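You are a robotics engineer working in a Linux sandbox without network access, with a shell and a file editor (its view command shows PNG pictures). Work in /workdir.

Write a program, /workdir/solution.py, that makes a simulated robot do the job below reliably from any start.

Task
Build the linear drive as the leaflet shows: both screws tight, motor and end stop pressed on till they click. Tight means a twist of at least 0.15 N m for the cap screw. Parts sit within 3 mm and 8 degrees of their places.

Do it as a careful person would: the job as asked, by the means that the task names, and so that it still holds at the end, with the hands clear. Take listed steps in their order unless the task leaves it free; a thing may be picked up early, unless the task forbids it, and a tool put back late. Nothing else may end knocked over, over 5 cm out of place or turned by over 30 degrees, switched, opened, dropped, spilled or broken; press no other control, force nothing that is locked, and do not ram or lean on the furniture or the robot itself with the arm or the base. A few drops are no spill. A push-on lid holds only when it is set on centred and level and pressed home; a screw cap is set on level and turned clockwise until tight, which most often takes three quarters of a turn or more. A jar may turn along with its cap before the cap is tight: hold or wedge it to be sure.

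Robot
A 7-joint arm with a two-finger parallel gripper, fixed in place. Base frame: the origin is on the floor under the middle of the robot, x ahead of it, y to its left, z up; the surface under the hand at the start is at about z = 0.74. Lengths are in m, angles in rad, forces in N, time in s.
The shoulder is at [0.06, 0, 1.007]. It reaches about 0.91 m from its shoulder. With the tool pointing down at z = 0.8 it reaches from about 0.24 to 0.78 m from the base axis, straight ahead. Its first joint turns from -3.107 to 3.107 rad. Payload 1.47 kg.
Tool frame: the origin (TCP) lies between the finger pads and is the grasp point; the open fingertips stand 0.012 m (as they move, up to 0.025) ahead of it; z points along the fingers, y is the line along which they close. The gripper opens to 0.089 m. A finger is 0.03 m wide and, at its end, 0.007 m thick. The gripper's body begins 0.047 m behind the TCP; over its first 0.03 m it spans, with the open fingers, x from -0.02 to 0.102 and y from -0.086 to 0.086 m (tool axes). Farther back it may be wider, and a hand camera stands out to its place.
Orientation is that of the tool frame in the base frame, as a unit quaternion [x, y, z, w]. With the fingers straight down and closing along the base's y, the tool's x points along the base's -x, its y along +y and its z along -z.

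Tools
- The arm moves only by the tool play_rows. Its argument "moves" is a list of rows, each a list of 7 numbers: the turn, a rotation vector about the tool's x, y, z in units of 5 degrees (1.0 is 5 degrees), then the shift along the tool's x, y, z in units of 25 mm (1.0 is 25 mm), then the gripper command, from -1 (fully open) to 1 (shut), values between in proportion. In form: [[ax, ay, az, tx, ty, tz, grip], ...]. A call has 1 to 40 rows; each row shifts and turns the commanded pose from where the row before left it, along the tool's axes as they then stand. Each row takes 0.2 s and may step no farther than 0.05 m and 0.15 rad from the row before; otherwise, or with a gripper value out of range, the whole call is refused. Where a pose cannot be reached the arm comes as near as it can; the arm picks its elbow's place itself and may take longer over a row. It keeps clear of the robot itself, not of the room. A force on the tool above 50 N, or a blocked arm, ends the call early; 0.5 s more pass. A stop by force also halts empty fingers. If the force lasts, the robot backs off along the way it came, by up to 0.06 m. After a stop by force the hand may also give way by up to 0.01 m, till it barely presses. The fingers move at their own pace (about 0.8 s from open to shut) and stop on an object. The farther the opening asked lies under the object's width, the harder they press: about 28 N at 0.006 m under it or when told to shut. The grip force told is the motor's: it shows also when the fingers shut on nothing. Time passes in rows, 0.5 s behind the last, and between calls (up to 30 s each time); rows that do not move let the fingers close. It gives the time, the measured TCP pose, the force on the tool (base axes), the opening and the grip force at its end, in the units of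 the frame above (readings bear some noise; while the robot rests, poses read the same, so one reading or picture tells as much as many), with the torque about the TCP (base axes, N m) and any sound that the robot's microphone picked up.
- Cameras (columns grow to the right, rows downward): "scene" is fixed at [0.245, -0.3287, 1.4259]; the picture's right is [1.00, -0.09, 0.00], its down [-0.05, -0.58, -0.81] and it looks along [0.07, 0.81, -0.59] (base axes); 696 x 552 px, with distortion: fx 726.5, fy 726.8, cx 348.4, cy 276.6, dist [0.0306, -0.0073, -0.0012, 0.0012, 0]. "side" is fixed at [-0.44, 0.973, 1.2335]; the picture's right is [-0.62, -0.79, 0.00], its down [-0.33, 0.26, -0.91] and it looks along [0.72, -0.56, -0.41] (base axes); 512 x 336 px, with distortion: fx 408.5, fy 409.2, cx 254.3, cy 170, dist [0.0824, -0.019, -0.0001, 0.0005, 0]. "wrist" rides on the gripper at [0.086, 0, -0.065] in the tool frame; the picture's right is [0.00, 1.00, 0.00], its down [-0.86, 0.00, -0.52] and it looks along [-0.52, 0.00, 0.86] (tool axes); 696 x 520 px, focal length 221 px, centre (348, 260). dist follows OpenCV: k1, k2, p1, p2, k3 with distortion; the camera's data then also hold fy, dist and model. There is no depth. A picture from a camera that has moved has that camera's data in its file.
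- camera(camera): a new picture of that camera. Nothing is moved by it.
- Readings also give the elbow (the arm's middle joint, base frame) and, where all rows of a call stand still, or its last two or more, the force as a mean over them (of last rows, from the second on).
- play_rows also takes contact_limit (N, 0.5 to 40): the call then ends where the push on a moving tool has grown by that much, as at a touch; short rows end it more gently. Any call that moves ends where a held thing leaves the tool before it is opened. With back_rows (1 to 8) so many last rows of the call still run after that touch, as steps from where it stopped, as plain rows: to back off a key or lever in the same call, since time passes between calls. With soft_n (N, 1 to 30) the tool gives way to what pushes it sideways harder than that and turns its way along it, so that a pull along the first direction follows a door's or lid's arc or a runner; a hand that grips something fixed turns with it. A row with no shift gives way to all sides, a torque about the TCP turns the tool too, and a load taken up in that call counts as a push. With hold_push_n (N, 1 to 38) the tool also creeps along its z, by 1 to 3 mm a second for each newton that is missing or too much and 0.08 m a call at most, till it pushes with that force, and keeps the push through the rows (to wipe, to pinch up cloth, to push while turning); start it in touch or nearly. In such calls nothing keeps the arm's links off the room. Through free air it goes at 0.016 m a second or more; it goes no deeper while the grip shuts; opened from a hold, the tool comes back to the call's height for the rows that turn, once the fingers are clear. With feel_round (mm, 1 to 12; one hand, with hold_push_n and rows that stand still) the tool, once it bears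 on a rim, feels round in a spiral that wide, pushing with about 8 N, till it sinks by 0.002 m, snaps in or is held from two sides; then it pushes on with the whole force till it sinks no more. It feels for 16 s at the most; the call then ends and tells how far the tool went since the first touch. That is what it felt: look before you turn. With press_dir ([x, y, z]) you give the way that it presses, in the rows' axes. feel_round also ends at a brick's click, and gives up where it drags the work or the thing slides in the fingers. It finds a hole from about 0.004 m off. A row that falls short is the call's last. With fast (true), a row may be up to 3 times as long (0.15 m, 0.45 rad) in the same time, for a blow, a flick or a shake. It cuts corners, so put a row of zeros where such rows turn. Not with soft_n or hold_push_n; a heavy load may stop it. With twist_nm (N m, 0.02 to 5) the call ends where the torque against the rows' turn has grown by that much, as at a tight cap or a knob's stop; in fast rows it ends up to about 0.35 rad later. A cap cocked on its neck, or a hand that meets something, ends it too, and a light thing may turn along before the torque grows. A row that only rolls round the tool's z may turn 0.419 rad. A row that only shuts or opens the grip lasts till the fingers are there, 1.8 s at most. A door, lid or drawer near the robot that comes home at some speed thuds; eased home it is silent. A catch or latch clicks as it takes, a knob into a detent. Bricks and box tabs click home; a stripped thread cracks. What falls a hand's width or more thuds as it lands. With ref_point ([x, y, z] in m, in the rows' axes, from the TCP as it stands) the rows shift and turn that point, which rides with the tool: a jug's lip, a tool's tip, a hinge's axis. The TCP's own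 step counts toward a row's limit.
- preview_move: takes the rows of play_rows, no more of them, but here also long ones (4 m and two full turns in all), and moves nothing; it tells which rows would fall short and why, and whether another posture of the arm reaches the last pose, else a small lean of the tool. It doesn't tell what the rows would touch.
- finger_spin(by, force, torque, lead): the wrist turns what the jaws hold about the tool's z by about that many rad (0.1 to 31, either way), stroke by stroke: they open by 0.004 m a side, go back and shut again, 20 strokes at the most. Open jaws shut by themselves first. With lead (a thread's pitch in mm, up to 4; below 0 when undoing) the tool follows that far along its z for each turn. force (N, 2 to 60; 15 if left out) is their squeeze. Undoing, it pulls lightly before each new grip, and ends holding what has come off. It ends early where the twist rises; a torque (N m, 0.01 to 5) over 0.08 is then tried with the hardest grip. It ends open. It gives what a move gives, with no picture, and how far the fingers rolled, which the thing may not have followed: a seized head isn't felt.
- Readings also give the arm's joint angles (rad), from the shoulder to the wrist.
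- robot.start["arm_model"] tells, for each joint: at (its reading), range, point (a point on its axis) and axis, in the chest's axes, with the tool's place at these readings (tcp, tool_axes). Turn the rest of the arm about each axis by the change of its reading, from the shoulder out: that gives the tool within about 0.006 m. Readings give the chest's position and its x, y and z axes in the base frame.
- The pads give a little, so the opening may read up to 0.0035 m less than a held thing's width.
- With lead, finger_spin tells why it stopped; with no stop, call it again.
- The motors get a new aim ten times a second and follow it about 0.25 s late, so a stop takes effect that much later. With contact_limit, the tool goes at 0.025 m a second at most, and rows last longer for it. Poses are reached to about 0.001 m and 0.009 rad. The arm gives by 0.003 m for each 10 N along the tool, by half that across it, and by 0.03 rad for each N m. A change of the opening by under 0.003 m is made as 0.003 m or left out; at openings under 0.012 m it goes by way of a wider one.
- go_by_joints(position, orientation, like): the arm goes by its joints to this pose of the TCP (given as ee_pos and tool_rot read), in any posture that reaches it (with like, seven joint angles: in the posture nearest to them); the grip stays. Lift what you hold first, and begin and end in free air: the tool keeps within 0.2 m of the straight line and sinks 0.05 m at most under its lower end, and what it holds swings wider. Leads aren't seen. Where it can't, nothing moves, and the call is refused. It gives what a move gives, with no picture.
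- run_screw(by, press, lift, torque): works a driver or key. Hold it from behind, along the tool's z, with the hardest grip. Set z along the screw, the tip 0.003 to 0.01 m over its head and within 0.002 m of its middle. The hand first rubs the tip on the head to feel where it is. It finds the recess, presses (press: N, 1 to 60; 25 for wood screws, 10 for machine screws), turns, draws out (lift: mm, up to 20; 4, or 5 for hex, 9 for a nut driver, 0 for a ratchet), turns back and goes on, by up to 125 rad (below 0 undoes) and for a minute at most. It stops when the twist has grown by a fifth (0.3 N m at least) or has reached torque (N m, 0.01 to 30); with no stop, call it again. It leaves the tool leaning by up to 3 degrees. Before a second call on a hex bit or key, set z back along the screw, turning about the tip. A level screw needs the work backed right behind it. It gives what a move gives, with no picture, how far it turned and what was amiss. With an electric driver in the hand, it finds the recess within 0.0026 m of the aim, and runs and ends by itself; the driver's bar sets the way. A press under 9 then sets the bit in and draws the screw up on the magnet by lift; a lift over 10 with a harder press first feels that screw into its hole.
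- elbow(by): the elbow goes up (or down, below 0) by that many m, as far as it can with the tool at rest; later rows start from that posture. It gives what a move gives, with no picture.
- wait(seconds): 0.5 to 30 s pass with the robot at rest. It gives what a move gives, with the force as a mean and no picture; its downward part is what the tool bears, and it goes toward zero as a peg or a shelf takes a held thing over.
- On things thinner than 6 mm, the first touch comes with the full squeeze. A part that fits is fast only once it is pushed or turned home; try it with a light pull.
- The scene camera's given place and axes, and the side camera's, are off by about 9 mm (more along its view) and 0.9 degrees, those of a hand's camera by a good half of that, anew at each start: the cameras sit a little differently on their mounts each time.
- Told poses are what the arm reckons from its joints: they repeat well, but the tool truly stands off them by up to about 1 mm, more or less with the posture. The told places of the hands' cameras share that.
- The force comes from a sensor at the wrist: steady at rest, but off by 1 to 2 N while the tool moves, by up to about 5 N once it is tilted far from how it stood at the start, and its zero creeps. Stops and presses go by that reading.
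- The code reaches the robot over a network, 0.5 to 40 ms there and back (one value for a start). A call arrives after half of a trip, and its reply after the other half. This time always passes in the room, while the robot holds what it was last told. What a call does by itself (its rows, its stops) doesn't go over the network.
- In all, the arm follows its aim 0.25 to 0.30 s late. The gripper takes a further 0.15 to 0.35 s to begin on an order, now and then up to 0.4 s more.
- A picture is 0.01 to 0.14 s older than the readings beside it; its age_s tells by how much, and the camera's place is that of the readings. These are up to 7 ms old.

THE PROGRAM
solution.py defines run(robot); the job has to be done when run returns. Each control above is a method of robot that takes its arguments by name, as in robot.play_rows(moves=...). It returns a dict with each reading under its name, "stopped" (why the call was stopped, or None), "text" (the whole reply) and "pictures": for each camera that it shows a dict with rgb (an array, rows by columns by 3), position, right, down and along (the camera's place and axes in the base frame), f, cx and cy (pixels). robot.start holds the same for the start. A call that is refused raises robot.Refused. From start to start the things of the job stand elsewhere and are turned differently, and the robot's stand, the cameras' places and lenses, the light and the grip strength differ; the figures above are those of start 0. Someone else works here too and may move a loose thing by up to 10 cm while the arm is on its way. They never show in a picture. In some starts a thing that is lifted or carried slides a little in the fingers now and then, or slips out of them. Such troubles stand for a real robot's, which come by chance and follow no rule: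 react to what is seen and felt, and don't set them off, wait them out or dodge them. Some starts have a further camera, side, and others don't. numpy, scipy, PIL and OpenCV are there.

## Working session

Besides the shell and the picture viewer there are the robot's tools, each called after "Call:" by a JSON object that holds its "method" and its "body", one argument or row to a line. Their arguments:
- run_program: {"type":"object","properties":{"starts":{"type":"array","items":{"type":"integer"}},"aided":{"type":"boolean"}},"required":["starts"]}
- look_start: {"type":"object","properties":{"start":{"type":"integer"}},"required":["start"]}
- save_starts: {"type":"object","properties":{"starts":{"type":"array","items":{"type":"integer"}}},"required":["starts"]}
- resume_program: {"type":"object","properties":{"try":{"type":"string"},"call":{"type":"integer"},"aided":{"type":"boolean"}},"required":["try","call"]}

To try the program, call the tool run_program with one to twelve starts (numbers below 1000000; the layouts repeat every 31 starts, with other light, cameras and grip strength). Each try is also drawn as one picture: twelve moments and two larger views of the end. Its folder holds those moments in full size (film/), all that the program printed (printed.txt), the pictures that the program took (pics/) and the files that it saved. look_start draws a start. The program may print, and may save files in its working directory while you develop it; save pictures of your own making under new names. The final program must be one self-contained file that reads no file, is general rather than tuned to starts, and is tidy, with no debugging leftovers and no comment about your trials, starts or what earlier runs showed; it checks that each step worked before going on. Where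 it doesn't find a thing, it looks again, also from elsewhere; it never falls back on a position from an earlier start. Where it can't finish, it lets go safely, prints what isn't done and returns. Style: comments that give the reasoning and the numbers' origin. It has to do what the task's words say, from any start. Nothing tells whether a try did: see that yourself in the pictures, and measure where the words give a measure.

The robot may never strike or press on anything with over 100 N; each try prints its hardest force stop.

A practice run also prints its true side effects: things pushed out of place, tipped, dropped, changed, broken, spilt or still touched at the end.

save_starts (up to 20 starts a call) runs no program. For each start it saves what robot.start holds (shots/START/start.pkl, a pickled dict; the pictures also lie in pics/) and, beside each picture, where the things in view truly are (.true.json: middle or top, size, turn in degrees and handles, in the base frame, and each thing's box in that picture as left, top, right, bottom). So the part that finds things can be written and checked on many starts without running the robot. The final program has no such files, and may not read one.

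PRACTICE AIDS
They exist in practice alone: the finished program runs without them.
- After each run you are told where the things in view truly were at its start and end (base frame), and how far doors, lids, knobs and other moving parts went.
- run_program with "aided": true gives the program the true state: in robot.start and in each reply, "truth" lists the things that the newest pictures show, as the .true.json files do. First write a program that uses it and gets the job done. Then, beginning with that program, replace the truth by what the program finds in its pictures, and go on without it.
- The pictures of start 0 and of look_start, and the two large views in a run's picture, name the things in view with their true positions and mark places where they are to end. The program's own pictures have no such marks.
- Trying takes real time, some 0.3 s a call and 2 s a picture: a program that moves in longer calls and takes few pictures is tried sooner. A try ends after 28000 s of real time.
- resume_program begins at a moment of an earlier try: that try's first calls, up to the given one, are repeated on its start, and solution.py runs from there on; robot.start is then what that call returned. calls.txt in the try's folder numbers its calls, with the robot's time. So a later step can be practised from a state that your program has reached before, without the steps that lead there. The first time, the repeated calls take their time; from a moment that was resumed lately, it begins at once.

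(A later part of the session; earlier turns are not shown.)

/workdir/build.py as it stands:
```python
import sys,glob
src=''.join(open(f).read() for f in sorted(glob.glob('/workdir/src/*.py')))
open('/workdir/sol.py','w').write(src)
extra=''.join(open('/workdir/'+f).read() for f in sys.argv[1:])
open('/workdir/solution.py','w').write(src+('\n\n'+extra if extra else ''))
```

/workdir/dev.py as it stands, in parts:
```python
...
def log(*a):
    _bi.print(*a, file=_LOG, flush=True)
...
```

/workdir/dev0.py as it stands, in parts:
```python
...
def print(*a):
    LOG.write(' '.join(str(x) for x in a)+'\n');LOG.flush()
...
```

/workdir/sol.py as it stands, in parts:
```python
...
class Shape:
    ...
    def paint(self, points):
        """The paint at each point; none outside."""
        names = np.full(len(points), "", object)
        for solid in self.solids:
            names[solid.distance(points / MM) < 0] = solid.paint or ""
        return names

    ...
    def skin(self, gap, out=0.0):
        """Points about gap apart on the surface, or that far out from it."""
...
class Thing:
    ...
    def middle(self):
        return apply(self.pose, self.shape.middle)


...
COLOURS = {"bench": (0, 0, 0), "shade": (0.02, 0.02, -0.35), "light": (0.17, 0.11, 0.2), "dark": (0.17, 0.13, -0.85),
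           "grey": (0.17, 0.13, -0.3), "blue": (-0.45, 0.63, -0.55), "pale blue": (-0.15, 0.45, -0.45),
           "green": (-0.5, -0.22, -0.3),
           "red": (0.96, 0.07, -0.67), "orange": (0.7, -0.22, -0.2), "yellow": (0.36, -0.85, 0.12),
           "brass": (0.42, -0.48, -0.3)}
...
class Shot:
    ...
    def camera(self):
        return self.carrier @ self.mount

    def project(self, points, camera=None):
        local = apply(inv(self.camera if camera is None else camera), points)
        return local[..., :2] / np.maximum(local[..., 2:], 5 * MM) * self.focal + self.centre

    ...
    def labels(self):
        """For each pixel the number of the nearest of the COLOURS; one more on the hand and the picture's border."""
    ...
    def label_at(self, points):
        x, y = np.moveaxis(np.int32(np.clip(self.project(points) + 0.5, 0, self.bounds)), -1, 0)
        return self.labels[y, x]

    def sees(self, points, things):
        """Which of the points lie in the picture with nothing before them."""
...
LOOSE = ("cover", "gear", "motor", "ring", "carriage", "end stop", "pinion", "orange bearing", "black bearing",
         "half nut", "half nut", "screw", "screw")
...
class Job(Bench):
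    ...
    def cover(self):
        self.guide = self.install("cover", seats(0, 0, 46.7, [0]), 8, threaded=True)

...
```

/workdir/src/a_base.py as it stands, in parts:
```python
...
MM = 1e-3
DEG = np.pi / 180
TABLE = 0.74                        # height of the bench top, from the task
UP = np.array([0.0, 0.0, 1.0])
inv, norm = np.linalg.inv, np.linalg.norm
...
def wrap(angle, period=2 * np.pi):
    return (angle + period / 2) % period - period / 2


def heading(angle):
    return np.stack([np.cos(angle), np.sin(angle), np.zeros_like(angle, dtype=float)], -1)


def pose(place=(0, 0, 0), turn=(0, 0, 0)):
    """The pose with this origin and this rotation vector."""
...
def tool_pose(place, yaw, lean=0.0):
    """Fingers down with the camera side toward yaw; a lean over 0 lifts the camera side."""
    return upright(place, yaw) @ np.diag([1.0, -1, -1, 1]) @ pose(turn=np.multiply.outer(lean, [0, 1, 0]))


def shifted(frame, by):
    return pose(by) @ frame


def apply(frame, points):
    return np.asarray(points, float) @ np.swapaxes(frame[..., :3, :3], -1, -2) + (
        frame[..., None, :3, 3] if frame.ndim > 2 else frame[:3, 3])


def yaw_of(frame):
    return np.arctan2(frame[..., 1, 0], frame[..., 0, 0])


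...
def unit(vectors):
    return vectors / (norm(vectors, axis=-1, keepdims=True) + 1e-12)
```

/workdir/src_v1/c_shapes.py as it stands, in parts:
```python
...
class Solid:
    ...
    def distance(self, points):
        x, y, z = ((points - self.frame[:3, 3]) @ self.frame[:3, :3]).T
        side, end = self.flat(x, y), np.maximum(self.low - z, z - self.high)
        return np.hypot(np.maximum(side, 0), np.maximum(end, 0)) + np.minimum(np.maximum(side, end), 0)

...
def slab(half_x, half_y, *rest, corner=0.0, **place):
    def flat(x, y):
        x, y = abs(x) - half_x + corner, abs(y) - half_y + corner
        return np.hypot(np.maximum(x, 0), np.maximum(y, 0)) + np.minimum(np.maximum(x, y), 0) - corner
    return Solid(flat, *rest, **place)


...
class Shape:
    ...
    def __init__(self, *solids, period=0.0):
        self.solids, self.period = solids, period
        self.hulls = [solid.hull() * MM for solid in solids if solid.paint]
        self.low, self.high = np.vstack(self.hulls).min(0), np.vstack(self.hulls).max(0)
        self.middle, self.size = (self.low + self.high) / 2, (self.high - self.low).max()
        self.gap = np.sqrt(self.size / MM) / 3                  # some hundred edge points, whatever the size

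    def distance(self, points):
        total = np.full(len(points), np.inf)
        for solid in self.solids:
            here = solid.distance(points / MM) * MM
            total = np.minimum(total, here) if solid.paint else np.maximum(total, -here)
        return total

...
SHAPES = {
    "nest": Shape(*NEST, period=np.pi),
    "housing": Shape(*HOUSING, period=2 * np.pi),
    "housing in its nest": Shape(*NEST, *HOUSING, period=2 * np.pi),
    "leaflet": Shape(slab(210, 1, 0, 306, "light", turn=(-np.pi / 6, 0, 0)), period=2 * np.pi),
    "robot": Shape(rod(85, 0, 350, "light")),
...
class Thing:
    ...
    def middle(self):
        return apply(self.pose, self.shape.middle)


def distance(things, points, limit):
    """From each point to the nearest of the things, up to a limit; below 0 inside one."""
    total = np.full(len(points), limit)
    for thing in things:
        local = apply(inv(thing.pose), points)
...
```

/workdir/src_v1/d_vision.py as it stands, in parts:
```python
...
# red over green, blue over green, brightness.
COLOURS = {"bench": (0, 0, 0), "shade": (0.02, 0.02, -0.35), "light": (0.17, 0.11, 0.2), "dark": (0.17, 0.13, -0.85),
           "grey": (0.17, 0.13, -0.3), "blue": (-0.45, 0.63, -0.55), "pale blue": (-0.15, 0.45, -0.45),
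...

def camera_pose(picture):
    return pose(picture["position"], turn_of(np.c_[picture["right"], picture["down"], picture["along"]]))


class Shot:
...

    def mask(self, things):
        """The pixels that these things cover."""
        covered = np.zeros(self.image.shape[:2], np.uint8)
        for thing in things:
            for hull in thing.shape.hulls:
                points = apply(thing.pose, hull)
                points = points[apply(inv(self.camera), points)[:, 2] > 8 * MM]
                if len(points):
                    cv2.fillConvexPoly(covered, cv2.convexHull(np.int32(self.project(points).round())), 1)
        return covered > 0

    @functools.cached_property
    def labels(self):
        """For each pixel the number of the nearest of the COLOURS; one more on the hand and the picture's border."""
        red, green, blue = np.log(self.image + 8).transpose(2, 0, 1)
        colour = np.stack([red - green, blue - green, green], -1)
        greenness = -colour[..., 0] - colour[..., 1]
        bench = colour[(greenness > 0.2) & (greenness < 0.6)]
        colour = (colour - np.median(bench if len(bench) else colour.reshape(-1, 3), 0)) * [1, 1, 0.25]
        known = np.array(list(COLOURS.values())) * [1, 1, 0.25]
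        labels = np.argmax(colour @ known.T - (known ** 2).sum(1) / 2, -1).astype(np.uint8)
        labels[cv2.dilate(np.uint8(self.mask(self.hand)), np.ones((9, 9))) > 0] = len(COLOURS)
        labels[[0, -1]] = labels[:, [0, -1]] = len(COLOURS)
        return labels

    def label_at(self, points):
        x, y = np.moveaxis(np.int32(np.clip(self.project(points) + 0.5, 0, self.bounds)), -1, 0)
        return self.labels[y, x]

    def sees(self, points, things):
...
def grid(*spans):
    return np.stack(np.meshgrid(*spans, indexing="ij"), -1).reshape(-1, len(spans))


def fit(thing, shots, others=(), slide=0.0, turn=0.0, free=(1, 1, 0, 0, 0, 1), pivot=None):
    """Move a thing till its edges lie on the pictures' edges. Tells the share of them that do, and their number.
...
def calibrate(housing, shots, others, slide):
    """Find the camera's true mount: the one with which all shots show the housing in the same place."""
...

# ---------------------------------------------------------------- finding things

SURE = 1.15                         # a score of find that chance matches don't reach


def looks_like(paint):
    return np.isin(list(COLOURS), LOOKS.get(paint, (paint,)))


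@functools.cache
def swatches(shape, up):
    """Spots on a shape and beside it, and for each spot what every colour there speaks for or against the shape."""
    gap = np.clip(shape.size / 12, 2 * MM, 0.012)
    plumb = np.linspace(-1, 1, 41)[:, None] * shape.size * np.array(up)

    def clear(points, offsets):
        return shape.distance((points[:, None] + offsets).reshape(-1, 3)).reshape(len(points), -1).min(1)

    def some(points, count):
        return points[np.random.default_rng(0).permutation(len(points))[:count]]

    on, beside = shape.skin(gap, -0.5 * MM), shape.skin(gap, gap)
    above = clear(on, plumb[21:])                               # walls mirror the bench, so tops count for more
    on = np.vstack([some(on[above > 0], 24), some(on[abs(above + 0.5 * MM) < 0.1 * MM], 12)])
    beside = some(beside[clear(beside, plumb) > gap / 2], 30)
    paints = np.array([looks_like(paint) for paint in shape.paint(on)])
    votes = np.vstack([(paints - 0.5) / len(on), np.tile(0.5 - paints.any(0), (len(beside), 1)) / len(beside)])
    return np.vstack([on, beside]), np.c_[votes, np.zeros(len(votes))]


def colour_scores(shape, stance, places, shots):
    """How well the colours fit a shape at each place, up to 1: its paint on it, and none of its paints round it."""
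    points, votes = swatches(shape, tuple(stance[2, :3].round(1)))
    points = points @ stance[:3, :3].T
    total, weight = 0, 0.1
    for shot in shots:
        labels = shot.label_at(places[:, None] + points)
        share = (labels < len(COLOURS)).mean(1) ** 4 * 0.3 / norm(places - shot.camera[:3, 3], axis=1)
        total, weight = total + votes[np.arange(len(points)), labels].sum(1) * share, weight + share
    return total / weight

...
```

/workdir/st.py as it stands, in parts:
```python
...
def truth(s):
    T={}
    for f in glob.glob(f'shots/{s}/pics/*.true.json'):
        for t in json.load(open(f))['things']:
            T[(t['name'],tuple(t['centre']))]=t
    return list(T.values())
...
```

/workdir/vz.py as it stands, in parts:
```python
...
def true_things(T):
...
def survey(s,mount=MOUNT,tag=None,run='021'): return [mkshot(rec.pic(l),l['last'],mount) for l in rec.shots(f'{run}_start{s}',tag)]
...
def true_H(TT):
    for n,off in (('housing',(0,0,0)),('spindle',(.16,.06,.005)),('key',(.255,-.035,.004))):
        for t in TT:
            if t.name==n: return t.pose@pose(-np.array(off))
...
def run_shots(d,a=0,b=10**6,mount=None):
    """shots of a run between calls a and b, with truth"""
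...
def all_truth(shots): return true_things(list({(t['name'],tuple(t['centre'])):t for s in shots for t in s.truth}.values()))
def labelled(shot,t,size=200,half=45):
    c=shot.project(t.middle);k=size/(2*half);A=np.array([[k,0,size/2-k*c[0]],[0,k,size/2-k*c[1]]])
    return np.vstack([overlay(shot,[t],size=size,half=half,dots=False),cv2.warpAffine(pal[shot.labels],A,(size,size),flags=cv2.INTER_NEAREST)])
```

View /workdir/start0/pics/000_scene.png

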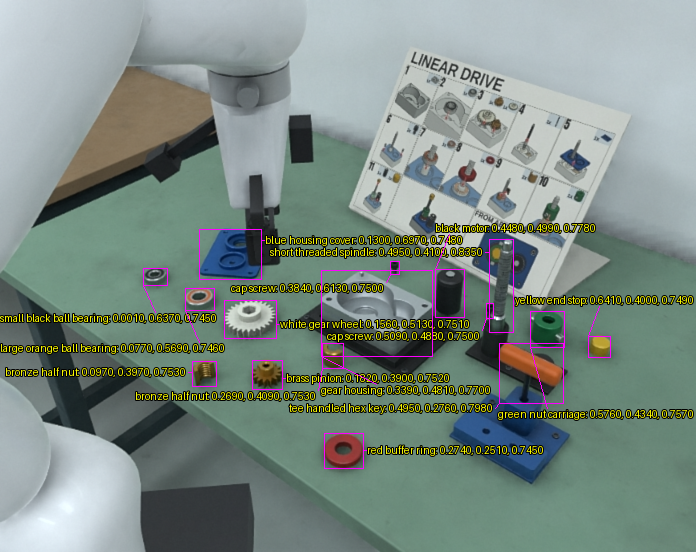

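```bash
cd /workdir; for s in 31 33 40 48 52 57; do echo == $s; grep -E "DROP|trouble|missed" runs/024_start$s/log.txt | cut -c1-130; done; ls runs
```

```text
== 31
DROP half nut h 0.20 over v 0.06 moved 0.114 z 0.747 tilt 90 [-0.0717  0.1525]
DROP cover h 0.07 over v 0.05 moved 0.008 z 0.796 tilt 5 [-0.0472 -0.0349]
missed screw 0.0227
DROP pinion h 0.12 bench v 0.00 moved 0.001 z 0.752 tilt 0 [ 0.046  -0.1114]
DROP black bearing h 0.20 over v 0.00 moved 0.153 z 0.745 tilt 0 [-0.2346 -0.0283]
DROP screw h 0.05 bench v 0.00 moved 0.001 z 0.75 tilt 0 [ 0.0637 -0.0867]
DROP gear h 0.20 over v 0.00 moved 0.012 z 0.806 tilt 12 [ 0.0228 -0.0074]
DROP ring h 0.07 bench v 0.11 moved 0.015 z 0.749 tilt 10 [ 0.1055 -0.0492]
DROP end stop h 0.12 bench v 0.00 moved 0.047 z 0.749 tilt 0 [ 0.1323 -0.1044]
DROP carriage h 0.07 bench v 0.00 moved 0.004 z 0.757 tilt 0 [-0.1639 -0.0581]
DROP orange bearing h 0.07 bench v 0.11 moved 0.083 z 0.746 tilt 0 [-0.1913  0.0586]
DROP motor h 0.07 bench v 0.06 moved 0.054 z 0.759 tilt 90 [ 0.0998 -0.1101]
DROP spindle h 0.07 over v 0.00 moved 0.101 z 0.749 tilt 91 [ 0.0035 -0.1623]
DROP key h 0.07 bench v 0.10 moved 0.253 z 0.749 tilt 90 [0.3241 0.0417]
== 33
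DROP half nut h 0.03 bench v 0.00 moved 0.005 z 0.747 tilt 90 [-0.1528 -0.1408]
DROP screw h 0.03 bench v 0.06 moved 0.040 z 0.75 tilt 180 [-0.2652 -0.0411]
DROP black bearing h 0.07 bench v 0.09 moved 0.075 z 0.749 tilt 167 [-0.1768  0.0515]
DROP gear h 0.20 over v 0.00 moved 0.037 z 0.776 tilt 149 [-0.0064  0.0111]
DROP ring h 0.07 bench v 0.07 moved 0.026 z 0.748 tilt 7 [0.1061 0.0797]
DROP carriage h 0.07 bench v 0.07 moved 0.114 z 0.76 tilt 90 [ 0.1548 -0.0611]
DROP end stop h 0.03 bench v 0.00 moved 0.012 z 0.749 tilt 0 [-0.0262 -0.0949]
DROP screw h 0.07 over v 0.00 moved 0.001 z 0.797 tilt 0 [0.0452 0.0288]
missed motor 0.0467
DROP cover h 0.07 over v 0.02 moved 0.019 z 0.779 tilt 25 [ 0.0042 -0.0843]
DROP spindle h 0.07 over v 0.14 moved 0.105 z 0.777 tilt 112 [-0.058   0.0967]
DROP orange bearing h 0.05 bench v 0.00 moved 0.021 z 0.749 tilt 10 [0.1315 0.0273]
DROP key gone
== 40
DROP half nut h 0.07 over v 0.07 moved 0.101 z 0.747 tilt 90 [ 0.0871 -0.1318]
DROP motor h 0.12 bench v 0.09 moved 0.056 z 0.759 tilt 90 [ 0.1274 -0.0816]
DROP spindle h 0.07 over v 0.10 moved 0.081 z 0.784 tilt 116 [-0.094   0.0151]
DROP carriage h 0.20 over v 0.15 moved 1.337 z 0.02 tilt 90 [-1.3341 -0.1923]
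DROP orange bearing h 0.07 over v 0.06 moved 0.092 z 0.746 tilt 180 [ 0.0299 -0.141 ]
DROP cover h 0.07 bench v 0.05 moved 0.012 z 0.748 tilt 0 [-0.2091 -0.1455]
DROP gear h 0.07 over v 0.05 moved 0.062 z 0.754 tilt 4 [0.0912 0.0987]
DROP screw h 0.12 bench v 0.09 moved 0.014 z 0.749 tilt 51 [0.1429 0.0288]
DROP end stop h 0.20 over v 0.00 moved 0.023 z 0.753 tilt 90 [ 0.0319 -0.0753]
DROP black bearing h 0.12 bench v 0.00 moved 0.130 z 0.745 tilt 180 [-0.1365  0.0957]
DROP screw h 0.07 over v 0.06 moved 0.055 z 0.746 tilt 89 [ 0.0136 -0.0908]
DROP pinion h 0.12 bench v 0.15 moved 0.013 z 0.756 tilt 0 [ 0.2129 -0.02  ]
DROP key h 0.07 over v 0.00 moved 0.025 z 0.793 tilt 102 [-0.0028  0.0527]
== 48
DROP screw h 0.20 over v 0.00 moved 0.032 z 0.762 tilt 76 [0.0113 0.0024]
DROP spindle h 0.03 bench v 0.01 moved 0.001 z 0.83 tilt 0 [-0.1179 -0.1455]
DROP ring h 0.07 over v 0.00 moved 0.046 z 0.745 tilt 180 [0.0253 0.0994]
DROP orange bearing h 0.07 over v 0.00 moved 0.018 z 0.762 tilt 0 [-0.0148 -0.0115]
DROP gear h 0.07 over v 0.09 moved 0.023 z 0.775 tilt 47 [-0.0947  0.0245]
DROP pinion h 0.07 over v 0.07 moved 0.055 z 0.755 tilt 131 [ 0.0442 -0.1156]
DROP end stop h 0.20 over v 0.08 moved 0.169 z 0.749 tilt 0 [ 0.1221 -0.1446]
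DROP screw h 0.20 over v 0.13 moved 0.060 z 0.762 tilt 76 [0.0113 0.0024]
DROP key h 0.20 over v 0.00 moved 0.065 z 0.768 tilt 87 [ 0.0202 -0.1306]
DROP half nut h 0.20 over v 0.00 moved 0.084 z 0.747 tilt 90 [-0.0528 -0.1345]
== 52
DROP screw h 0.07 over v 0.00 moved 0.043 z 0.746 tilt 76 [-0.082  0.11 ]
DROP black bearing h 0.07 over v 0.03 moved 0.006 z 0.792 tilt 0 [-0.0141  0.0459]
DROP spindle h 0.07 over v 0.09 moved 0.124 z 0.749 tilt 91 [ 0.0095 -0.1562]
DROP cover h 0.12 bench v 0.00 moved 0.034 z 0.791 tilt 20 [ 0.0397 -0.0712]
DROP gear h 0.03 bench v 0.00 moved 0.000 z 0.751 tilt 0 [-0.2652 -0.0016]
DROP pinion h 0.07 bench v 0.00 moved 0.053 z 0.761 tilt 32 [-0.0526 -0.197 ]
DROP screw h 0.20 over v 0.08 moved 0.056 z 0.757 tilt 76 [-0.0172  0.0059]
DROP ring h 0.03 bench v 0.00 moved 0.002 z 0.745 tilt 0 [-0.1673 -0.0718]
DROP key h 0.20 over v 0.00 moved 0.151 z 0.761 tilt 95 [-0.0156 -0.1951]
DROP carriage h 0.07 over v 0.00 moved 0.080 z 0.757 tilt 180 [-0.0735 -0.141 ]
DROP end stop h 0.07 over v 0.08 moved 0.128 z 0.753 tilt 90 [-0.0818  0.171 ]
DROP motor h 0.12 bench v 0.04 moved 0.089 z 0.759 tilt 90 [ 0.1214 -0.1974]
== 57
DROP spindle h 0.07 over v 0.00 moved 0.088 z 0.786 tilt 75 [ 0.0278 -0.007 ]
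DROP half nut h 0.20 over v 0.00 moved 0.035 z 0.763 tilt 90 [-0.0167  0.0177]
DROP ring h 0.20 over v 0.00 moved 0.048 z 0.745 tilt 180 [0.0511 0.0983]
DROP pinion h 0.12 bench v 0.00 moved 0.050 z 0.752 tilt 0 [ 0.0017 -0.1463]
DROP key gone
DROP black bearing h 0.05 bench v 0.06 moved 0.017 z 0.753 tilt 31 [-0.1292 -0.1074]
DROP half nut h 0.12 bench v 0.00 moved 0.067 z 0.753 tilt 180 [-0.161  0.005]
DROP gear h 0.20 over v 0.00 moved 0.004 z 0.779 tilt 66 [-0.0556 -0.065 ]
DROP screw h 0.05 bench v 0.00 moved 0.000 z 0.75 tilt 0 [-0.2854 -0.0502]
DROP end stop h 0.07 over v 0.00 moved 0.118 z 0.749 tilt 180 [-0.115   0.1683]
DROP motor h 0.05 bench v 0.00 moved 0.064 z 0.759 tilt 90 [ 0.2583 -0.1696]
DROP screw h 0.05 bench v 0.03 moved 0.072 z 0.745 tilt 75 [0.2265 0.1691]
DROP orange bearing h 0.12 bench v 0.00 moved 0.005 z 0.746 tilt 0 [-0.2621 -0.0155]
003_start0
004_start0
005_start0
006_start0
006_start3
006_start6
007_start0
008_start0
009_start0
010_start0
011_start0
012_start0
013_start0
014_start0
015_start0
016_start0
017_start0
018_start0
019_start0
020_start0
021_start0
021_start11
021_start22
021_start30
021_start6
021_start7
022_start0
022_start1
022_start2
022_start4
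023_start10
023_start12
023_start15
023_start16
023_start17
023_start18
023_start19
023_start3
023_start5
023_start9
024_start31
024_start33
024_start40
024_start48
024_start52
024_start57
```

```bash
cd /workdir; cat > t10.py <<'E'
# label histogram per paint
from vz import *
import glob,os
H={}
for d in ['022_start0','022_start1','022_start2','022_start4','023_start10','023_start12','023_start15','023_start16','023_start17','023_start18','023_start19','023_start3','023_start5','023_start9']:
    try: S=run_shots(d,0,75)[:12]
    except Exception as e: print(d,e);continue
    TT=all_truth(S)
    for t in TT:
        if t.t.get('tilt',0)>5: continue
        p=t.shape.skin(np.clip(t.shape.size/12,2*MM,.012),-.5*MM);pa=t.shape.paint(p);w=apply(t.pose,p)
        for s in S:
            eye=s.camera[:3,3];v=s.sees(w+unit(eye-w)*1.5*MM,TT)
            if norm(eye-t.middle)>.4: continue
            L=s.label_at(w[v])
            for q in set(pa[v]): H.setdefault((t.name,q),{}).setdefault(d,np.zeros(13))[:]+=np.bincount(L[pa[v]==q],minlength=13)
print(' '*26,' '.join('%6s'%c[:6] for c in COLOURS))
for k in sorted(H):
    A=np.array([h[:12]/max(h[:12].sum(),1) for h in H[k].values()])
    print('%-26s'%(k,)[0].__repr__()[:26].ljust(26),' '.join('%3d/%-2d'%(100*a,min(99,100*b)) if b>.05 else '      ' for a,b in zip(A.mean(0),A.max(0))))
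E
python build.py; python t10.py
```

```text
                            bench  shade  light   dark   grey   blue pale b  green    red orange yellow  brass
('black bearing', 'dark')    1/18   2/24  29/50  25/57  41/75                                                 
('black bearing', 'steel')   2/18  23/47  54/98   3/11  15/32                                                 
('carriage', 'green')        4/13   6/16                                     88/97                            
('carriage', 'steel')        9/27  27/53  45/69         13/23                 3/31                            
('cover', 'blue')            1/12   3/8                        74/81  20/30                                   
('end stop', 'yellow')       4/28   4/20                                                          55/68  35/63
('gear', 'light')                   5/20  83/91   3/5    5/10                                                 
('half nut', 'brass')        4/19  19/53                                                           7/17  68/84
('housing', 'light')                      66/72   7/10  24/27                                                 
('housing', 'steel')                      87/97         12/23                                                 
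('key', 'dark')                     1/8           5/13   3/17  32/40  54/65                                   
('key', 'orange')            2/16          5/11          4/8           1/9                 83/92              
('motor', 'dark')            1/12  33/54         59/81   4/13                               0/9               
('motor', 'steel')                  6/30  66/88   9/41  17/50                                                 
('orange bearing', 'orange   1/13   3/30  45/79          0/6                               48/85              
('orange bearing', 'steel'   2/18  20/37  60/93         11/18                               3/14              
('pinion', 'brass')          2/20   9/15                                                          16/19  69/77
('ring', 'red')              0/5    4/32          5/9    7/10                       70/82  10/15              
('screw', 'dark')            5/41  44/56         44/56   4/13                                                 
('spindle', 'steel')         2/19  19/24   6/12  42/47  29/36                                                 
```

```bash
cd /workdir; cat > t10.py <<'E'
from vz import *
def col(s):
    red, green, blue = np.log(s.image + 8).transpose(2, 0, 1)
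    colour = np.stack([red - green, blue - green, green], -1)
    g = -colour[..., 0] - colour[..., 1]
    return colour-np.median(colour[(g>.2)&(g<.6)],0)
H={}
for d in ['022_start0','022_start1','022_start2','022_start4','023_start10','023_start12','023_start15','023_start16','023_start17','023_start18','023_start19','023_start3','023_start5','023_start9']:
    S=run_shots(d,0,75)[:12];TT=all_truth(S)
    for s in S:
      C=col(s)
      for t in TT:
        if t.t.get('tilt',0)>5: continue
        eye=s.camera[:3,3]
        if norm(eye-t.middle)>.4: continue
        p=t.shape.skin(np.clip(t.shape.size/12,2*MM,.012),-.5*MM);pa=t.shape.paint(p);w=apply(t.pose,p)
        v=s.sees(w+unit(eye-w)*1.5*MM,TT)
        x,y=np.int32(s.project(w[v])+.5).T;c=C[y,x];L=s.labels[y,x]
        for q in set(pa[v]): H.setdefault((t.name,q),[]).append(c[(pa[v]==q)&(L==1)])
        w=np.r_[t.middle[:2],TABLE]+heading(np.arange(24)*np.pi/12)*(norm(t.shape.high[:2])*.72+.006);v=s.sees(w,TT)
        x,y=np.int32(s.project(w[v])+.5).T;H.setdefault(('beside',''),[]).append(C[y,x][s.labels[y,x]==1])
for k in sorted(H):
    c=np.vstack(H[k])
    if len(c)>200: print(k,len(c),*np.percentile(c,[5,25,50,75,95],axis=0).T.round(2))
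E
python t10.py
```

```text
('beside', '') 5398 [-0.01  0.01  0.02  0.03  0.07] [-0.02  0.    0.01  0.02  0.04] [-0.51 -0.32 -0.25 -0.2  -0.16]
('black bearing', 'steel') 1652 [-0.04 -0.01  0.03  0.06  0.09] [-0.03 -0.    0.02  0.04  0.07] [-0.94 -0.64 -0.51 -0.38 -0.17]
('carriage', 'green') 499 [-0.22 -0.17 -0.11 -0.02  0.02] [-0.13 -0.1  -0.06 -0.01  0.02] [-1.04 -0.73 -0.54 -0.39 -0.23]
('end stop', 'yellow') 312 [0.02 0.09 0.13 0.16 0.18] [-0.25 -0.22 -0.17 -0.1   0.  ] [-0.85 -0.57 -0.42 -0.33 -0.23]
('gear', 'light') 292 [0.01 0.04 0.08 0.1  0.13] [-0.01  0.    0.01  0.02  0.03] [-0.79 -0.53 -0.4  -0.28 -0.18]
('half nut', 'brass') 3925 [0.01 0.05 0.09 0.13 0.19] [-0.27 -0.2  -0.13 -0.04  0.01] [-0.85 -0.69 -0.54 -0.35 -0.2 ]
('motor', 'dark') 1696 [-0.05 -0.02 -0.01  0.01  0.05] [-0.02 -0.    0.01  0.03  0.05] [-1.32 -1.13 -0.98 -0.83 -0.5 ]
('orange bearing', 'steel') 1490 [-0.03  0.    0.03  0.07  0.09] [-0.02  0.    0.03  0.05  0.07] [-0.88 -0.67 -0.51 -0.36 -0.19]
('pinion', 'brass') 881 [0.02 0.07 0.12 0.17 0.24] [-0.24 -0.18 -0.12 -0.06  0.  ] [-0.94 -0.7  -0.51 -0.32 -0.2 ]
('screw', 'dark') 3617 [-0.05  0.    0.03  0.05  0.07] [-0.01  0.02  0.03  0.05  0.07] [-1.24 -0.81 -0.6  -0.4  -0.2 ]
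('spindle', 'steel') 800 [-0.02  0.02  0.05  0.08  0.09] [-0.01  0.02  0.04  0.07  0.08] [-0.92 -0.64 -0.53 -0.43 -0.25]
```

```bash
cd /workdir; python - <<'E'
s=open('src/d_vision.py').read()
a=s.index('COLOURS = {');b=s.index('def camera_pose')
s=s[:a]+'''COLOURS = {"bench": (0, 0, 0), "shade": (0.02, 0.01, -0.3), "light": (0.17, 0.11, 0.2), "grey": (0.17, 0.13, -0.3),
           "dark": (0.17, 0.13, -0.85), "dark in green light": (0.02, 0.03, -0.85), "blue": (-0.45, 0.63, -0.55),
           "pale blue": (-0.15, 0.45, -0.45), "green": (-0.5, -0.22, -0.3), "red": (0.96, 0.07, -0.67),
           "orange": (0.7, -0.22, -0.2), "yellow": (0.36, -0.85, 0.12), "brass": (0.42, -0.48, -0.3),
           "dull brass": (0.17, -0.22, -0.55)}
HIDDEN, EXPLAINED = len(COLOURS), len(COLOURS) + 1              # labels of pixels that tell nothing
# How well each colour suits a paint, from 0 to 1: metal glints and mirrors the bench, and paint is darker in shade.
LOOKS = {"steel": {"light": 1, "grey": 1, "dark": 1, "dark in green light": 1, "shade": 0.25},
         "light": {"light": 1, "grey": 1}, "dark": {"dark": 1, "dark in green light": 1, "grey": 0.4, "shade": 0.25},
         "brass": {"brass": 1, "yellow": 1, "dull brass": 1, "light": 0.5, "grey": 0.4},
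         "yellow": {"yellow": 1, "brass": 0.9, "dull brass": 0.6}, "orange": {"orange": 1, "red": 0.8},
         "red": {"red": 1, "orange": 0.6}, "blue": {"blue": 1, "pale blue": 1}, "green": {"green": 1},
         "print": dict.fromkeys(list(COLOURS)[2:], 1)}


def looks(paint):
    return np.array([LOOKS[paint].get(colour, 0) for colour in COLOURS] + [0, 0])


'''+s[b:]
s=s.replace('''    def mask(self, things):
        """The pixels that these things cover."""
        covered = np.zeros(self.image.shape[:2], np.uint8)
        for thing in things:
            for hull in thing.shape.hulls:
                points = apply(thing.pose, hull)
                points = points[apply(inv(self.camera), points)[:, 2] > 8 * MM]
                if len(points):
                    cv2.fillConvexPoly(covered, cv2.convexHull(np.int32(self.project(points).round())), 1)
        return covered > 0
''','''    def mask(self, things, margin, paint=None):
        """The pixels that these things cover, or their parts of one paint, and so many pixels round them."""
        covered = np.zeros(self.image.shape[:2], np.uint8)
        for thing in things:
            for hull, its_paint in zip(thing.shape.hulls, thing.shape.paints):
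                points = apply(thing.pose, hull)
                points = points[apply(inv(self.camera), points)[:, 2] > 8 * MM]
                if len(points) and paint in (None, its_paint):
                    cv2.fillConvexPoly(covered, cv2.convexHull(np.int32(self.project(points).round())), 1)
        return cv2.dilate(covered, np.ones((2 * margin + 1,) * 2)) > 0
''')
s=s.replace('''        """For each pixel the number of the nearest of the COLOURS; one more on the hand and the picture's border."""''','''        """For each pixel the number of the nearest of the COLOURS; HIDDEN on the hand and the picture's border."""''')
s=s.replace('''        labels[cv2.dilate(np.uint8(self.mask(self.hand)), np.ones((9, 9))) > 0] = len(COLOURS)
        labels[[0, -1]] = labels[:, [0, -1]] = len(COLOURS)
        return labels

    def label_at(self, points):
        x, y = np.moveaxis(np.int32(np.clip(self.project(points) + 0.5, 0, self.bounds)), -1, 0)
        return self.labels[y, x]
''','''        labels[self.mask(self.hand, 4)] = labels[[0, -1]] = labels[:, [0, -1]] = HIDDEN
        return labels

    def unexplained(self, shape, things):
        """The labels, but EXPLAINED where a colour of this shape may just as well come from a known thing."""
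        labels, own = self.labels.copy(), np.max([looks(paint) for paint in shape.paints], 0)
        for paint in {paint for thing in things for paint in thing.shape.paints}:
            shared = (own > 0.3) & (looks(paint) > 0.3)
            if shared.any():
                labels[self.mask(things, 1, paint) & shared[self.labels]] = EXPLAINED
        return labels

    def look_up(self, points, image=None):
        """The labels where these points lie in the picture, or the values of another image there."""
        x, y = np.moveaxis(np.int32(np.clip(self.project(points) + 0.5, 0, self.bounds)), -1, 0)
        return (self.labels if image is None else image)[y, x]
''')
a=s.index('# ---------------------------------------------------------------- finding things')
s=s[:a]+'''# ---------------------------------------------------------------- finding things

LIKELY, SURE = 0.8, 1.2             # scores of find: worth a closer look; more than chance matches reach


@functools.cache
def swatches(shape, sight):
    """Spots on a shape and beside it as seen from a direction, and what each label there says for or against it."""
    gap = np.clip(shape.width / 8, 1.5 * MM, 8 * MM)
    ray = np.linspace(-1, 1, 41)[:, None] * shape.size * unit(np.array(sight))

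    def some(points, offsets, clear):
        points = points[np.random.default_rng(0).permutation(len(points))[:200]]
        room = shape.distance((points[:, None] + offsets).reshape(-1, 3)).reshape(len(points), -1).min(1)
        return points[room > clear][:40]

    on, beside = some(shape.skin(gap, -0.5 * MM), ray[22:], -MM), some(shape.skin(gap, 1.5 * gap), ray, gap)
    paints = np.array([looks(paint) for paint in shape.paint(on)])
    votes = np.vstack([(paints - 0.5) / len(on), np.tile(0.5 - (paints > 0.5).any(0), (len(beside), 1)) / len(beside)])
    votes[:, HIDDEN:] = 0
    votes[len(on):, EXPLAINED] = 0.4 / len(beside)
    return np.vstack([on, beside]), votes


def period_of(thing):
    return thing.shape.period if abs(thing.pose[2, 2]) > 0.999 else 2 * np.pi


def stances(name, tilts=(0,)):
    """The ways a thing is turned when it is tipped by one of these angles."""
    found = []
    for tilt in tilts:
        thing = Thing(name, pose(turn=(0, -tilt * DEG, 0)))
        step = min(20 * DEG, 1.5 * thing.shape.width / thing.shape.size)
        found += [upright((0, 0, 0), yaw) @ thing.pose for yaw in np.arange(0, period_of(thing) + 1e-6, step)]
    return found


def tumbles(name):
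    """All the ways a thing may be turned after a fall: its z points everywhere, and it is spun about that."""
    shape = SHAPES[name]
    step = (15 if shape.size > 0.1 else 22.5) * DEG
    spins = upright((0, 0, 0), np.arange(0, shape.period, 30 * DEG) if shape.period > 1 else [0])
    return [tool_pose((0, 0, 0), yaw, np.pi - tilt) @ spin for tilt in np.arange(0, np.pi + 0.01, step)
            for yaw in np.linspace(0, 2 * np.pi, int(2 * np.pi * np.sin(tilt) / step) + 1, endpoint=False)
            for spin in spins]


def overlaps(thing, others):
    points = apply(thing.pose, thing.shape.skin(thing.shape.width / 5, -0.5 * MM))
    return (distance(others, points, MM) < -MM).mean() > 0.15 or any(
        other.name == thing.name and norm(other.middle - thing.middle) < 0.01 for other in others)


def settle(thing, shots, others, slide=4 * MM, spin=False):
    """Fit a roughly placed thing to the three nearest shots that show it. With spin, every yaw is tried."""
    shape, period = thing.shape, period_of(thing)
    shots = [s for s in shots if (s.look_up(apply(thing.pose, shape.hulls[0])) != HIDDEN).mean() > 0.4]
    shots = sorted(shots, key=lambda shot: norm(shot.camera[:3, 3] - thing.middle))[:3]
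    tries = []
    for yaw in np.arange(0, period, np.pi if shape.size > 0.1 else np.pi / 6) if spin and period else (0,):
        trial = Thing(thing.name, upright(thing.middle, yaw) @ pose(-thing.middle) @ thing.pose)
        share, count = fit(trial, shots, others, slide, min(period / 2, 15 * DEG), free=(1, 1, 0, 0, 0, period > 0))
        tries.append((share * count / (count + 10), trial.pose))
    share, thing.pose = max(tries, key=lambda pair: pair[0])
    return share


class Search:
    """Looks for a thing within radius of a centre, in some shots, among the things that are known."""

    def __init__(self, name, shots, others, centre, radius):
        self.name, self.shape, self.shots, self.others = name, SHAPES[name], shots, others
        self.centre, self.radius = np.array(centre), radius
        self.labels = [shot.unexplained(self.shape, others) for shot in shots]
        self.relief = np.full((900, 900), TABLE)                # what a thing may rest on, in cells of 2.5 mm
        for other in others:
            if other.shape.high[2] < 0.09:
                points = apply(other.pose, other.shape.skin(2 * MM, -0.3 * MM))
                np.maximum.at(self.relief, self.cells(points), points[:, 2] + 0.3 * MM)

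    def cells(self, points):
        return tuple(np.moveaxis(np.int32(np.clip((points - self.centre)[..., :2] / (2.5 * MM) + 450, 0, 899)), -1, 0))

    def rested(self, turn, places):
        """The thing turned like this with its middle over each place, let down till it touches."""
        turn = turn @ pose(-self.shape.middle)
        points = apply(turn, self.shape.skin(self.shape.width / 4, -MM))
        height = (self.relief[self.cells(places[:, None] + points)] - points[:, 2]).max(1) + MM
        height = np.maximum(height, TABLE - apply(turn, np.vstack(self.shape.hulls))[:, 2].min())
        return shifted(turn, np.c_[places[:, :2], height])

    def colours(self, poses, weights=None):
        """How well the colours fit at a stack of like poses, up to 1: its paint on it, none of its paints round it."""
        total, weight = 0, 0.1
        for i, (shot, labels) in enumerate(zip(self.shots, self.labels)):
            away = shot.camera[:3, 3] - apply(poses, self.shape.middle[None])[:, 0]
            sight = (unit(away.mean(0)) if self.radius < 0.1 else UP) @ poses[0, :3, :3]
            points, votes = swatches(self.shape, tuple(np.round(sight * 2.5) + 0.0))
            labels = shot.look_up(apply(poses, points), labels)
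            share = (labels != HIDDEN).mean(1) ** 4 * 0.3 / norm(away, axis=1) * (1 if weights is None else weights[i])
            total, weight = total + votes[np.arange(len(points)), labels].sum(1) * share, weight + share
        return total / weight

    def places(self):
        """Places worth trying, and for each how much every shot's word counts: little if something stands before it.

        They are where the shots show much of the thing's paint that nothing else accounts for, but not only that.
        """
        shape, step = self.shape, np.clip(self.shape.width / 7, 2.5 * MM, 0.012)
        span = np.arange(-self.radius, self.radius, step)
        places = grid(span, span, [0])
        places = places[norm(places, axis=1) < self.radius] + self.centre
        places[:, 2] = self.relief[self.cells(places)] + min(shape.width / 2, shape.middle[2])
        if len(places) > 400:
            own, votes, voters = np.max([looks(paint) for paint in shape.paints], 0) > 0.5, 0, 0.1
            for shot, labels in zip(self.shots, self.labels):
                size = int(0.8 * shape.width * shot.focal / (shot.camera[2, 3] - TABLE)) + 1
                near, wide = (shot.look_up(places, cv2.blur(np.float32(own[labels]), (k, k))) for k in (size, 4 * size))
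                seen = shot.look_up(places) != HIDDEN
                votes, voters = votes + seen * near * (1.2 - wide), voters + seen
            best = np.argsort(-votes / (voters + 0.5))[:1500]
            places = places[best[votes[best] > 0.3 * np.median(votes[best[:30]])]]
        return places, np.array([0.15 + 0.85 * shot.sees(places, self.others) for shot in self.shots])

    def guesses(self, turns, count):
        """The likeliest poses by colour alone, unlike each other; the best first."""
        places, weights = self.places()
        found, chosen = [], []
        for turn in turns if len(places) else ():
            poses = self.rested(turn, places)
            scores = self.colours(poses, weights)
            found += [(scores[i], poses[i]) for i in np.argsort(-scores)[:600 // len(turns) + 1]]
        marks = np.array([[0, 0, self.shape.low[2]], [0, 0, self.shape.high[2]], self.shape.middle])
        for score, where in sorted(found, key=lambda pair: -pair[0])[:600]:
            thing = Thing(self.name, where)
            if (len(chosen) < count and score > max(0.1, 0.55 * chosen[0][0] if chosen else 0) and all(
                    norm(apply(where - other.pose, marks), axis=1).max() > self.shape.width / 3 for _, other in chosen)
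                    and not overlaps(thing, self.others)):
                chosen.append((score, thing))
        return chosen

    def roughly(self, turns):
        """Matches with the thing in one of these stances, the best first. Colours and edges each score up to 1."""
        found = []
        for colour, thing in self.guesses(turns, 5):
            size = self.shape.size
            share = settle(thing, self.shots, self.others, max(4 * MM, size / 12), size > 0.1 and thing.upright)
            if not overlaps(thing, self.others):
                found.append((colour + share, thing))
        return sorted(found, key=lambda pair: -pair[0])


def find(name, shots, others, centre, radius, turns=None):
    """The best match of a thing that stands upright, or in one of these stances, and its score."""
    found = Search(name, shots, others, centre, radius).roughly(turns or stances(name))
    score, thing = found[0] if found else (0.0, None)
    if thing and thing.shape.size < 0.1:
        settle(thing, shots, others, 2 * MM, spin=thing.upright)
    return score, thing
'''
open('src/d_vision.py','w').write(s)
s=open('src/c_shapes.py').read()
s=s.replace('''        self.hulls = [solid.hull() * MM for solid in solids if solid.paint]
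''','''        self.hulls, self.paints = zip(*[(solid.hull() * MM, solid.paint) for solid in solids if solid.paint])
''')
s=s.replace('''        self.middle, self.size = (self.low + self.high) / 2, (self.high - self.low).max()
''','''        self.middle, (_, self.width, self.size) = (self.low + self.high) / 2, np.sort(self.high - self.low)
''')
s=s.replace('slab(210, 1, 0, 306, "light"','slab(210, 1, 0, 306, "print"')
s=s.replace('''        return apply(self.pose, self.shape.middle)

''','''        return apply(self.pose, self.shape.middle)

    @property
    def upright(self):
        return self.pose[2, 2] > 0.999

''')
open('src/c_shapes.py','w').write(s)
E
sed -i 's/label_at/look_up/g' src/*.py; sed -i 's/^pal=.*/pal=np.array([(120,160,120),(70,100,70),(255,255,255),(130,130,130),(0,0,0),(30,50,30),(255,0,0),(255,150,100),(0,255,0),(0,0,255),(0,128,255),(0,255,255),(0,110,160),(0,70,100),(255,0,255),(200,150,200)],np.uint8)/' vz.py
cat > t11.py <<'E'
# survey test on recorded runs
from vz import *
import time,sys
def one(d):
    if d.startswith('021'):
        s=int(d.split('start')[1]);S=survey(s);TT=true_things(st.truth(s));H0=true_H(TT);H=Thing('housing',H0.copy());calibrate(H,S,[],.016)
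    else:
        S=run_shots(d,0,90);TT=true_things(st.truth(int(d.split('start')[1])%31));S=[s for s in S[:11] if s.camera[2,3]>1.0];H=Thing('housing',true_H(TT));settle(H,S,[],.004)
    K=[H,Thing('nest',H.pose)];out=[];t0=time.time()
    for name in ['leaflet','key stand','spindle stand',*LOOSE,'screw','half nut']:
        if name=='leaflet': sc,t=find(name,S,K,apply(H.pose,(0,.3,0)),.3,[upright((0,0,0),yaw_of(H.pose)+y*DEG) for y in range(-30,31,6)])
        else: sc,t=find(name,S,K,H.middle,.55,stances(name,(0,76) if name=='screw' else (0,)))
        if t is None: out.append(name[:3]+' none');continue
        K.append(t);c=[q for q in TT if q.name==name];e=''
        if c:
            q=min(c,key=lambda q:norm(q.middle-t.middle));e=norm(t.middle-(q.t['centre'] if name=='screw' else q.middle))*1e3
            dy=abs(np.degrees(wrap(yaw_of(t.pose)-yaw_of(q.pose),t.shape.period or 1e-9)))
            e=('!%.0f'%e if e>2.5 else '')+('y%.0f'%dy if dy>8 else '')+('' if t.upright else 'L')
        out.append('%s %.2f%s'%(name[:3],sc,e))
        if name=='key stand': K.append(Thing('key',t.pose@pose([0,0,.004])))
        if name=='spindle stand': K.append(Thing('spindle',t.pose@pose([0,0,.005])))
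    print(d[4:],len(S),*out,'%.0fs'%(time.time()-t0),flush=True)
for d in sys.argv[1:]: one(d)
E
python build.py; (python t11.py 021_start{0,6,7,11,22,30} 022_start{1,2,4} > a.txt 2>&1 &  python t11.py 023_start{10,12,15,16,17,18,19,3,5,9} > b.txt 2>&1; wait); cat a.txt b.txt
```

```text
Still running in the background as job /tmp/bash_jobs.1000/46942da43a66 (pid 4901).
```

```bash
cd /workdir; cat a.txt b.txt; top -bn1 | head -12
```

```text
start0 12 lea 1.25 key 1.64 spi 1.62 cov 1.69 gea 1.57 mot 1.34 rin 1.51 car 1.31 end 1.30 pin 1.55 ora 1.41 bla 1.56 hal 1.63 hal 1.62 scr 1.51 scr 1.49 scr 0.86!251L hal 0.61!419y61 63s
start6 9 lea 1.23 key 1.47 spi 1.46 cov 1.62 gea 1.54 mot 1.24 rin 1.49 car 1.30 end 1.34 pin 1.58 ora 1.23 bla 1.61 hal 1.56 hal 1.54 scr 1.44 scr 1.37 scr 0.63!466L hal 0.68!383y161 66s
start7 12 lea 1.31 key 1.60 spi 1.58 cov 1.73 gea 1.53 mot 1.16 rin 1.47 car 1.29 end 1.35 pin 1.51 ora 1.40 bla 1.48 hal 1.41 hal 1.39 scr 1.26L scr 1.23 scr 0.72!184L hal 0.61!213y134 73s
start11 12 lea 1.26 key 1.58 spi 1.61 cov 1.81 gea 1.53 mot 1.40 rin 1.42 car 1.31 end 1.25 pin 1.65 ora 1.32 bla 1.66 hal 1.52 hal 1.51 scr 1.53 scr 1.35L scr 0.83!415L hal 0.65!283y127 63s
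start22 12 lea 0.90 key 1.52 spi 1.55 cov 1.68 gea 1.58 mot 1.31 rin 1.49 car 1.38 end 1.28 pin 1.60 ora 1.47 bla 1.51 hal 1.57 hal 1.52 scr 1.41 scr 0.69!522L scr 0.64!377L hal 0.58!285y95 72s
start30 12 lea 1.26 key 1.63 spi 1.58 cov 1.65 gea 1.61 mot 1.21 rin 1.48 car 1.37 end 1.26 pin 1.61 ora 1.44 bla 1.60 hal 1.50 hal 1.49 scr 1.51 scr 0.69!416L scr 0.70!460L hal 0.66!369y101 75s
start1 11 lea 1.26 key 1.64 spi 1.66 cov 1.83 gea 1.55 mot 1.36 rin 1.61 car 1.39 end 1.27 pin 1.56 ora 1.39 bla 1.65 hal 1.54 hal 1.54 scr 1.55 scr 1.42 scr 0.87!149L hal 0.62!356y50 63s
start2 11 lea 1.18 key 1.48 spi 1.61 cov 1.72 gea 1.48 mot 1.34 rin 1.63 car 1.44 end 1.22 pin 1.62 ora 1.31 bla 1.53 hal 1.59 hal 1.53 scr 1.51 scr 1.35 scr 0.82!205L hal 0.55!206y152 55s
start10 11 lea 1.10 key 1.21 spi 1.14 cov 1.13!10 gea 0.99!15 mot 0.82!6 rin 0.98!11 car 1.03!8 end 0.74!7 pin 1.07!10 ora 0.71!5 bla 0.80!3 hal 1.08!5 hal 1.04!7 scr 0.71!148L scr 0.87!5L scr 0.81!163L hal 0.52!676y147 66s
start12 11 lea 0.98 key 1.31 spi 1.28 cov 1.40!4 gea 1.32!4 mot 1.04!6 rin 0.92!10 car 1.11!7 end 0.92!8 pin 1.16 ora 1.11 bla 1.25!4 hal 1.10!8 hal 1.08!5 scr 0.93 scr 0.92!3 scr 0.75!265L hal 0.54!369y155 63s
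start15 11 lea 1.02 key 1.41 spi 1.23 cov 1.41!4 gea 1.34!5 mot 0.86!3 rin 1.23!5 car 1.09!4 end 0.95!3 pin 1.11!5 ora 1.03 bla 1.16!4 hal 1.21!6 hal 1.13!5 scr 1.23!4 scr 0.95!6L scr 0.72!204L hal 0.51!404y97 49s
start16 11 lea 1.10 key 1.54 spi 1.62 cov 1.74 gea 1.53 mot 1.26 rin 1.56 car 1.38 end 1.26 pin 1.60 ora 1.27 bla 1.63 hal 1.53 hal 1.50 scr 1.48 scr 1.38 scr 0.76!142L hal 0.53!421y106 59s
start17 11 lea 1.18 key 1.50 spi 1.43 cov 1.64 gea 1.51 mot 1.27 rin 1.40 car 1.32 end 1.23 pin 1.50 ora 1.37 bla 1.43 hal 1.54 hal 1.54 scr 1.28 scr 1.26 scr 0.56!536L hal 0.51!297y18 66s
start18 11 lea 1.27 key 1.49 spi 1.57 cov 1.69 gea 1.54 mot 1.34 rin 1.56 car 1.39 end 1.15 pin 1.54 ora 1.36 bla 1.55 hal 1.52 hal 1.49 scr 1.39 scr 1.37 scr 0.72!709L hal 0.54!200y137 65s
start19 11 lea 1.23 key 1.44 spi 1.40 cov 1.70 gea 1.49 mot 1.20 rin 1.43 car 1.34 end 1.41 pin 1.59 ora 1.58 bla 1.53 hal 1.51 hal 1.48 scr 1.30 scr 1.20 scr 0.80!89L hal 0.56!564y140 61s
start3 11 lea 1.27 key 1.61 spi 1.57 cov 1.77 gea 1.54 mot 1.37 rin 1.49 car 1.58 end 1.40 pin 1.54 ora 1.34 bla 1.50 hal 1.59 hal 1.47 scr 1.39 scr 1.30 scr 0.72!294L hal 0.64!403y13 81s
top - 09:52:00 up  3:52,  0 users,  load average: 3.02, 2.74, 1.87
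Tasks: 85 total, 3 running, 82 sleep, 0 d-sleep, 0 stopped, 0 zombie
%Cpu(s): 97.6 us,  2.4 sy,  0.0 ni,  0.0 id,  0.0 wa,  0.0 hi,  0.0 si,  0.0 st 
MiB Mem :   3984.7 total,   3009.9 free,    680.8 used,    522.5 buff/cache     
MiB Swap:      0.0 total,      0.0 free,      0.0 used.   3303.9 avail Mem 

  PID USER      PR  NI    VIRT    RES    SHR S  %CPU  %MEM     TIME+ COMMAND
 4909 agent     20   0  709160 222252  58044 R  99.2   5.4   9:41.85 python3.13
 4910 agent     20   0  719820 234872  57880 R  99.2   5.8   9:43.85 python3.13
  441 root      20   0   21116  15404   5552 S   5.0   0.4   1:09.67 python3.13
 3396 root      20   0       0      0      0 I   5.0   0.0   0:28.61 kdamond.0
    1 root      10 -10   66204  13936  10076 S   0.0   0.3   0:50.10 process_a+
```

```bash
cd /workdir; cat > t9.py <<'E'
from vz import *
rows=[]
for s in (22,30):
    S=survey(s);TT=true_things(st.truth(s));H0=true_H(TT);H=Thing('housing',H0.copy());calibrate(H,S,[],.016)
    for t in TT:
        if t.name=='screw':
            print(s,t.t['centre'],t.t.get('tilt'),t.t['foot_top_z'],t.t['size'],(inv(H0)@np.r_[t.t['centre'],1])[:3])
            if t.t['centre'][2]>.7515:
                B=sorted(S,key=lambda q:norm(q.camera[:3,3]-t.middle))[:8]
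                rows.append(np.hstack([labelled(q,t,150,25) for q in B]))
cv2.imwrite('v/a.png',np.vstack(rows))
E
python t9.py
```

```text
22 [0.562, -0.02, 0.75] 0 [0.74, 0.761] [0.013, 0.013, 0.021] [0.32  0.032 0.01 ]
22 [0.421, -0.002, 0.757] 3 [0.746, 0.768] [0.013, 0.013, 0.021] [ 0.302 -0.109  0.017]
30 [0.323, 0.352, 0.75] 0 [0.74, 0.761] [0.013, 0.013, 0.021] [ 0.08  -0.103  0.01 ]
30 [0.389, 0.397, 0.755] 0 [0.745, 0.766] [0.013, 0.013, 0.021] [ 0.095 -0.024  0.015]
```

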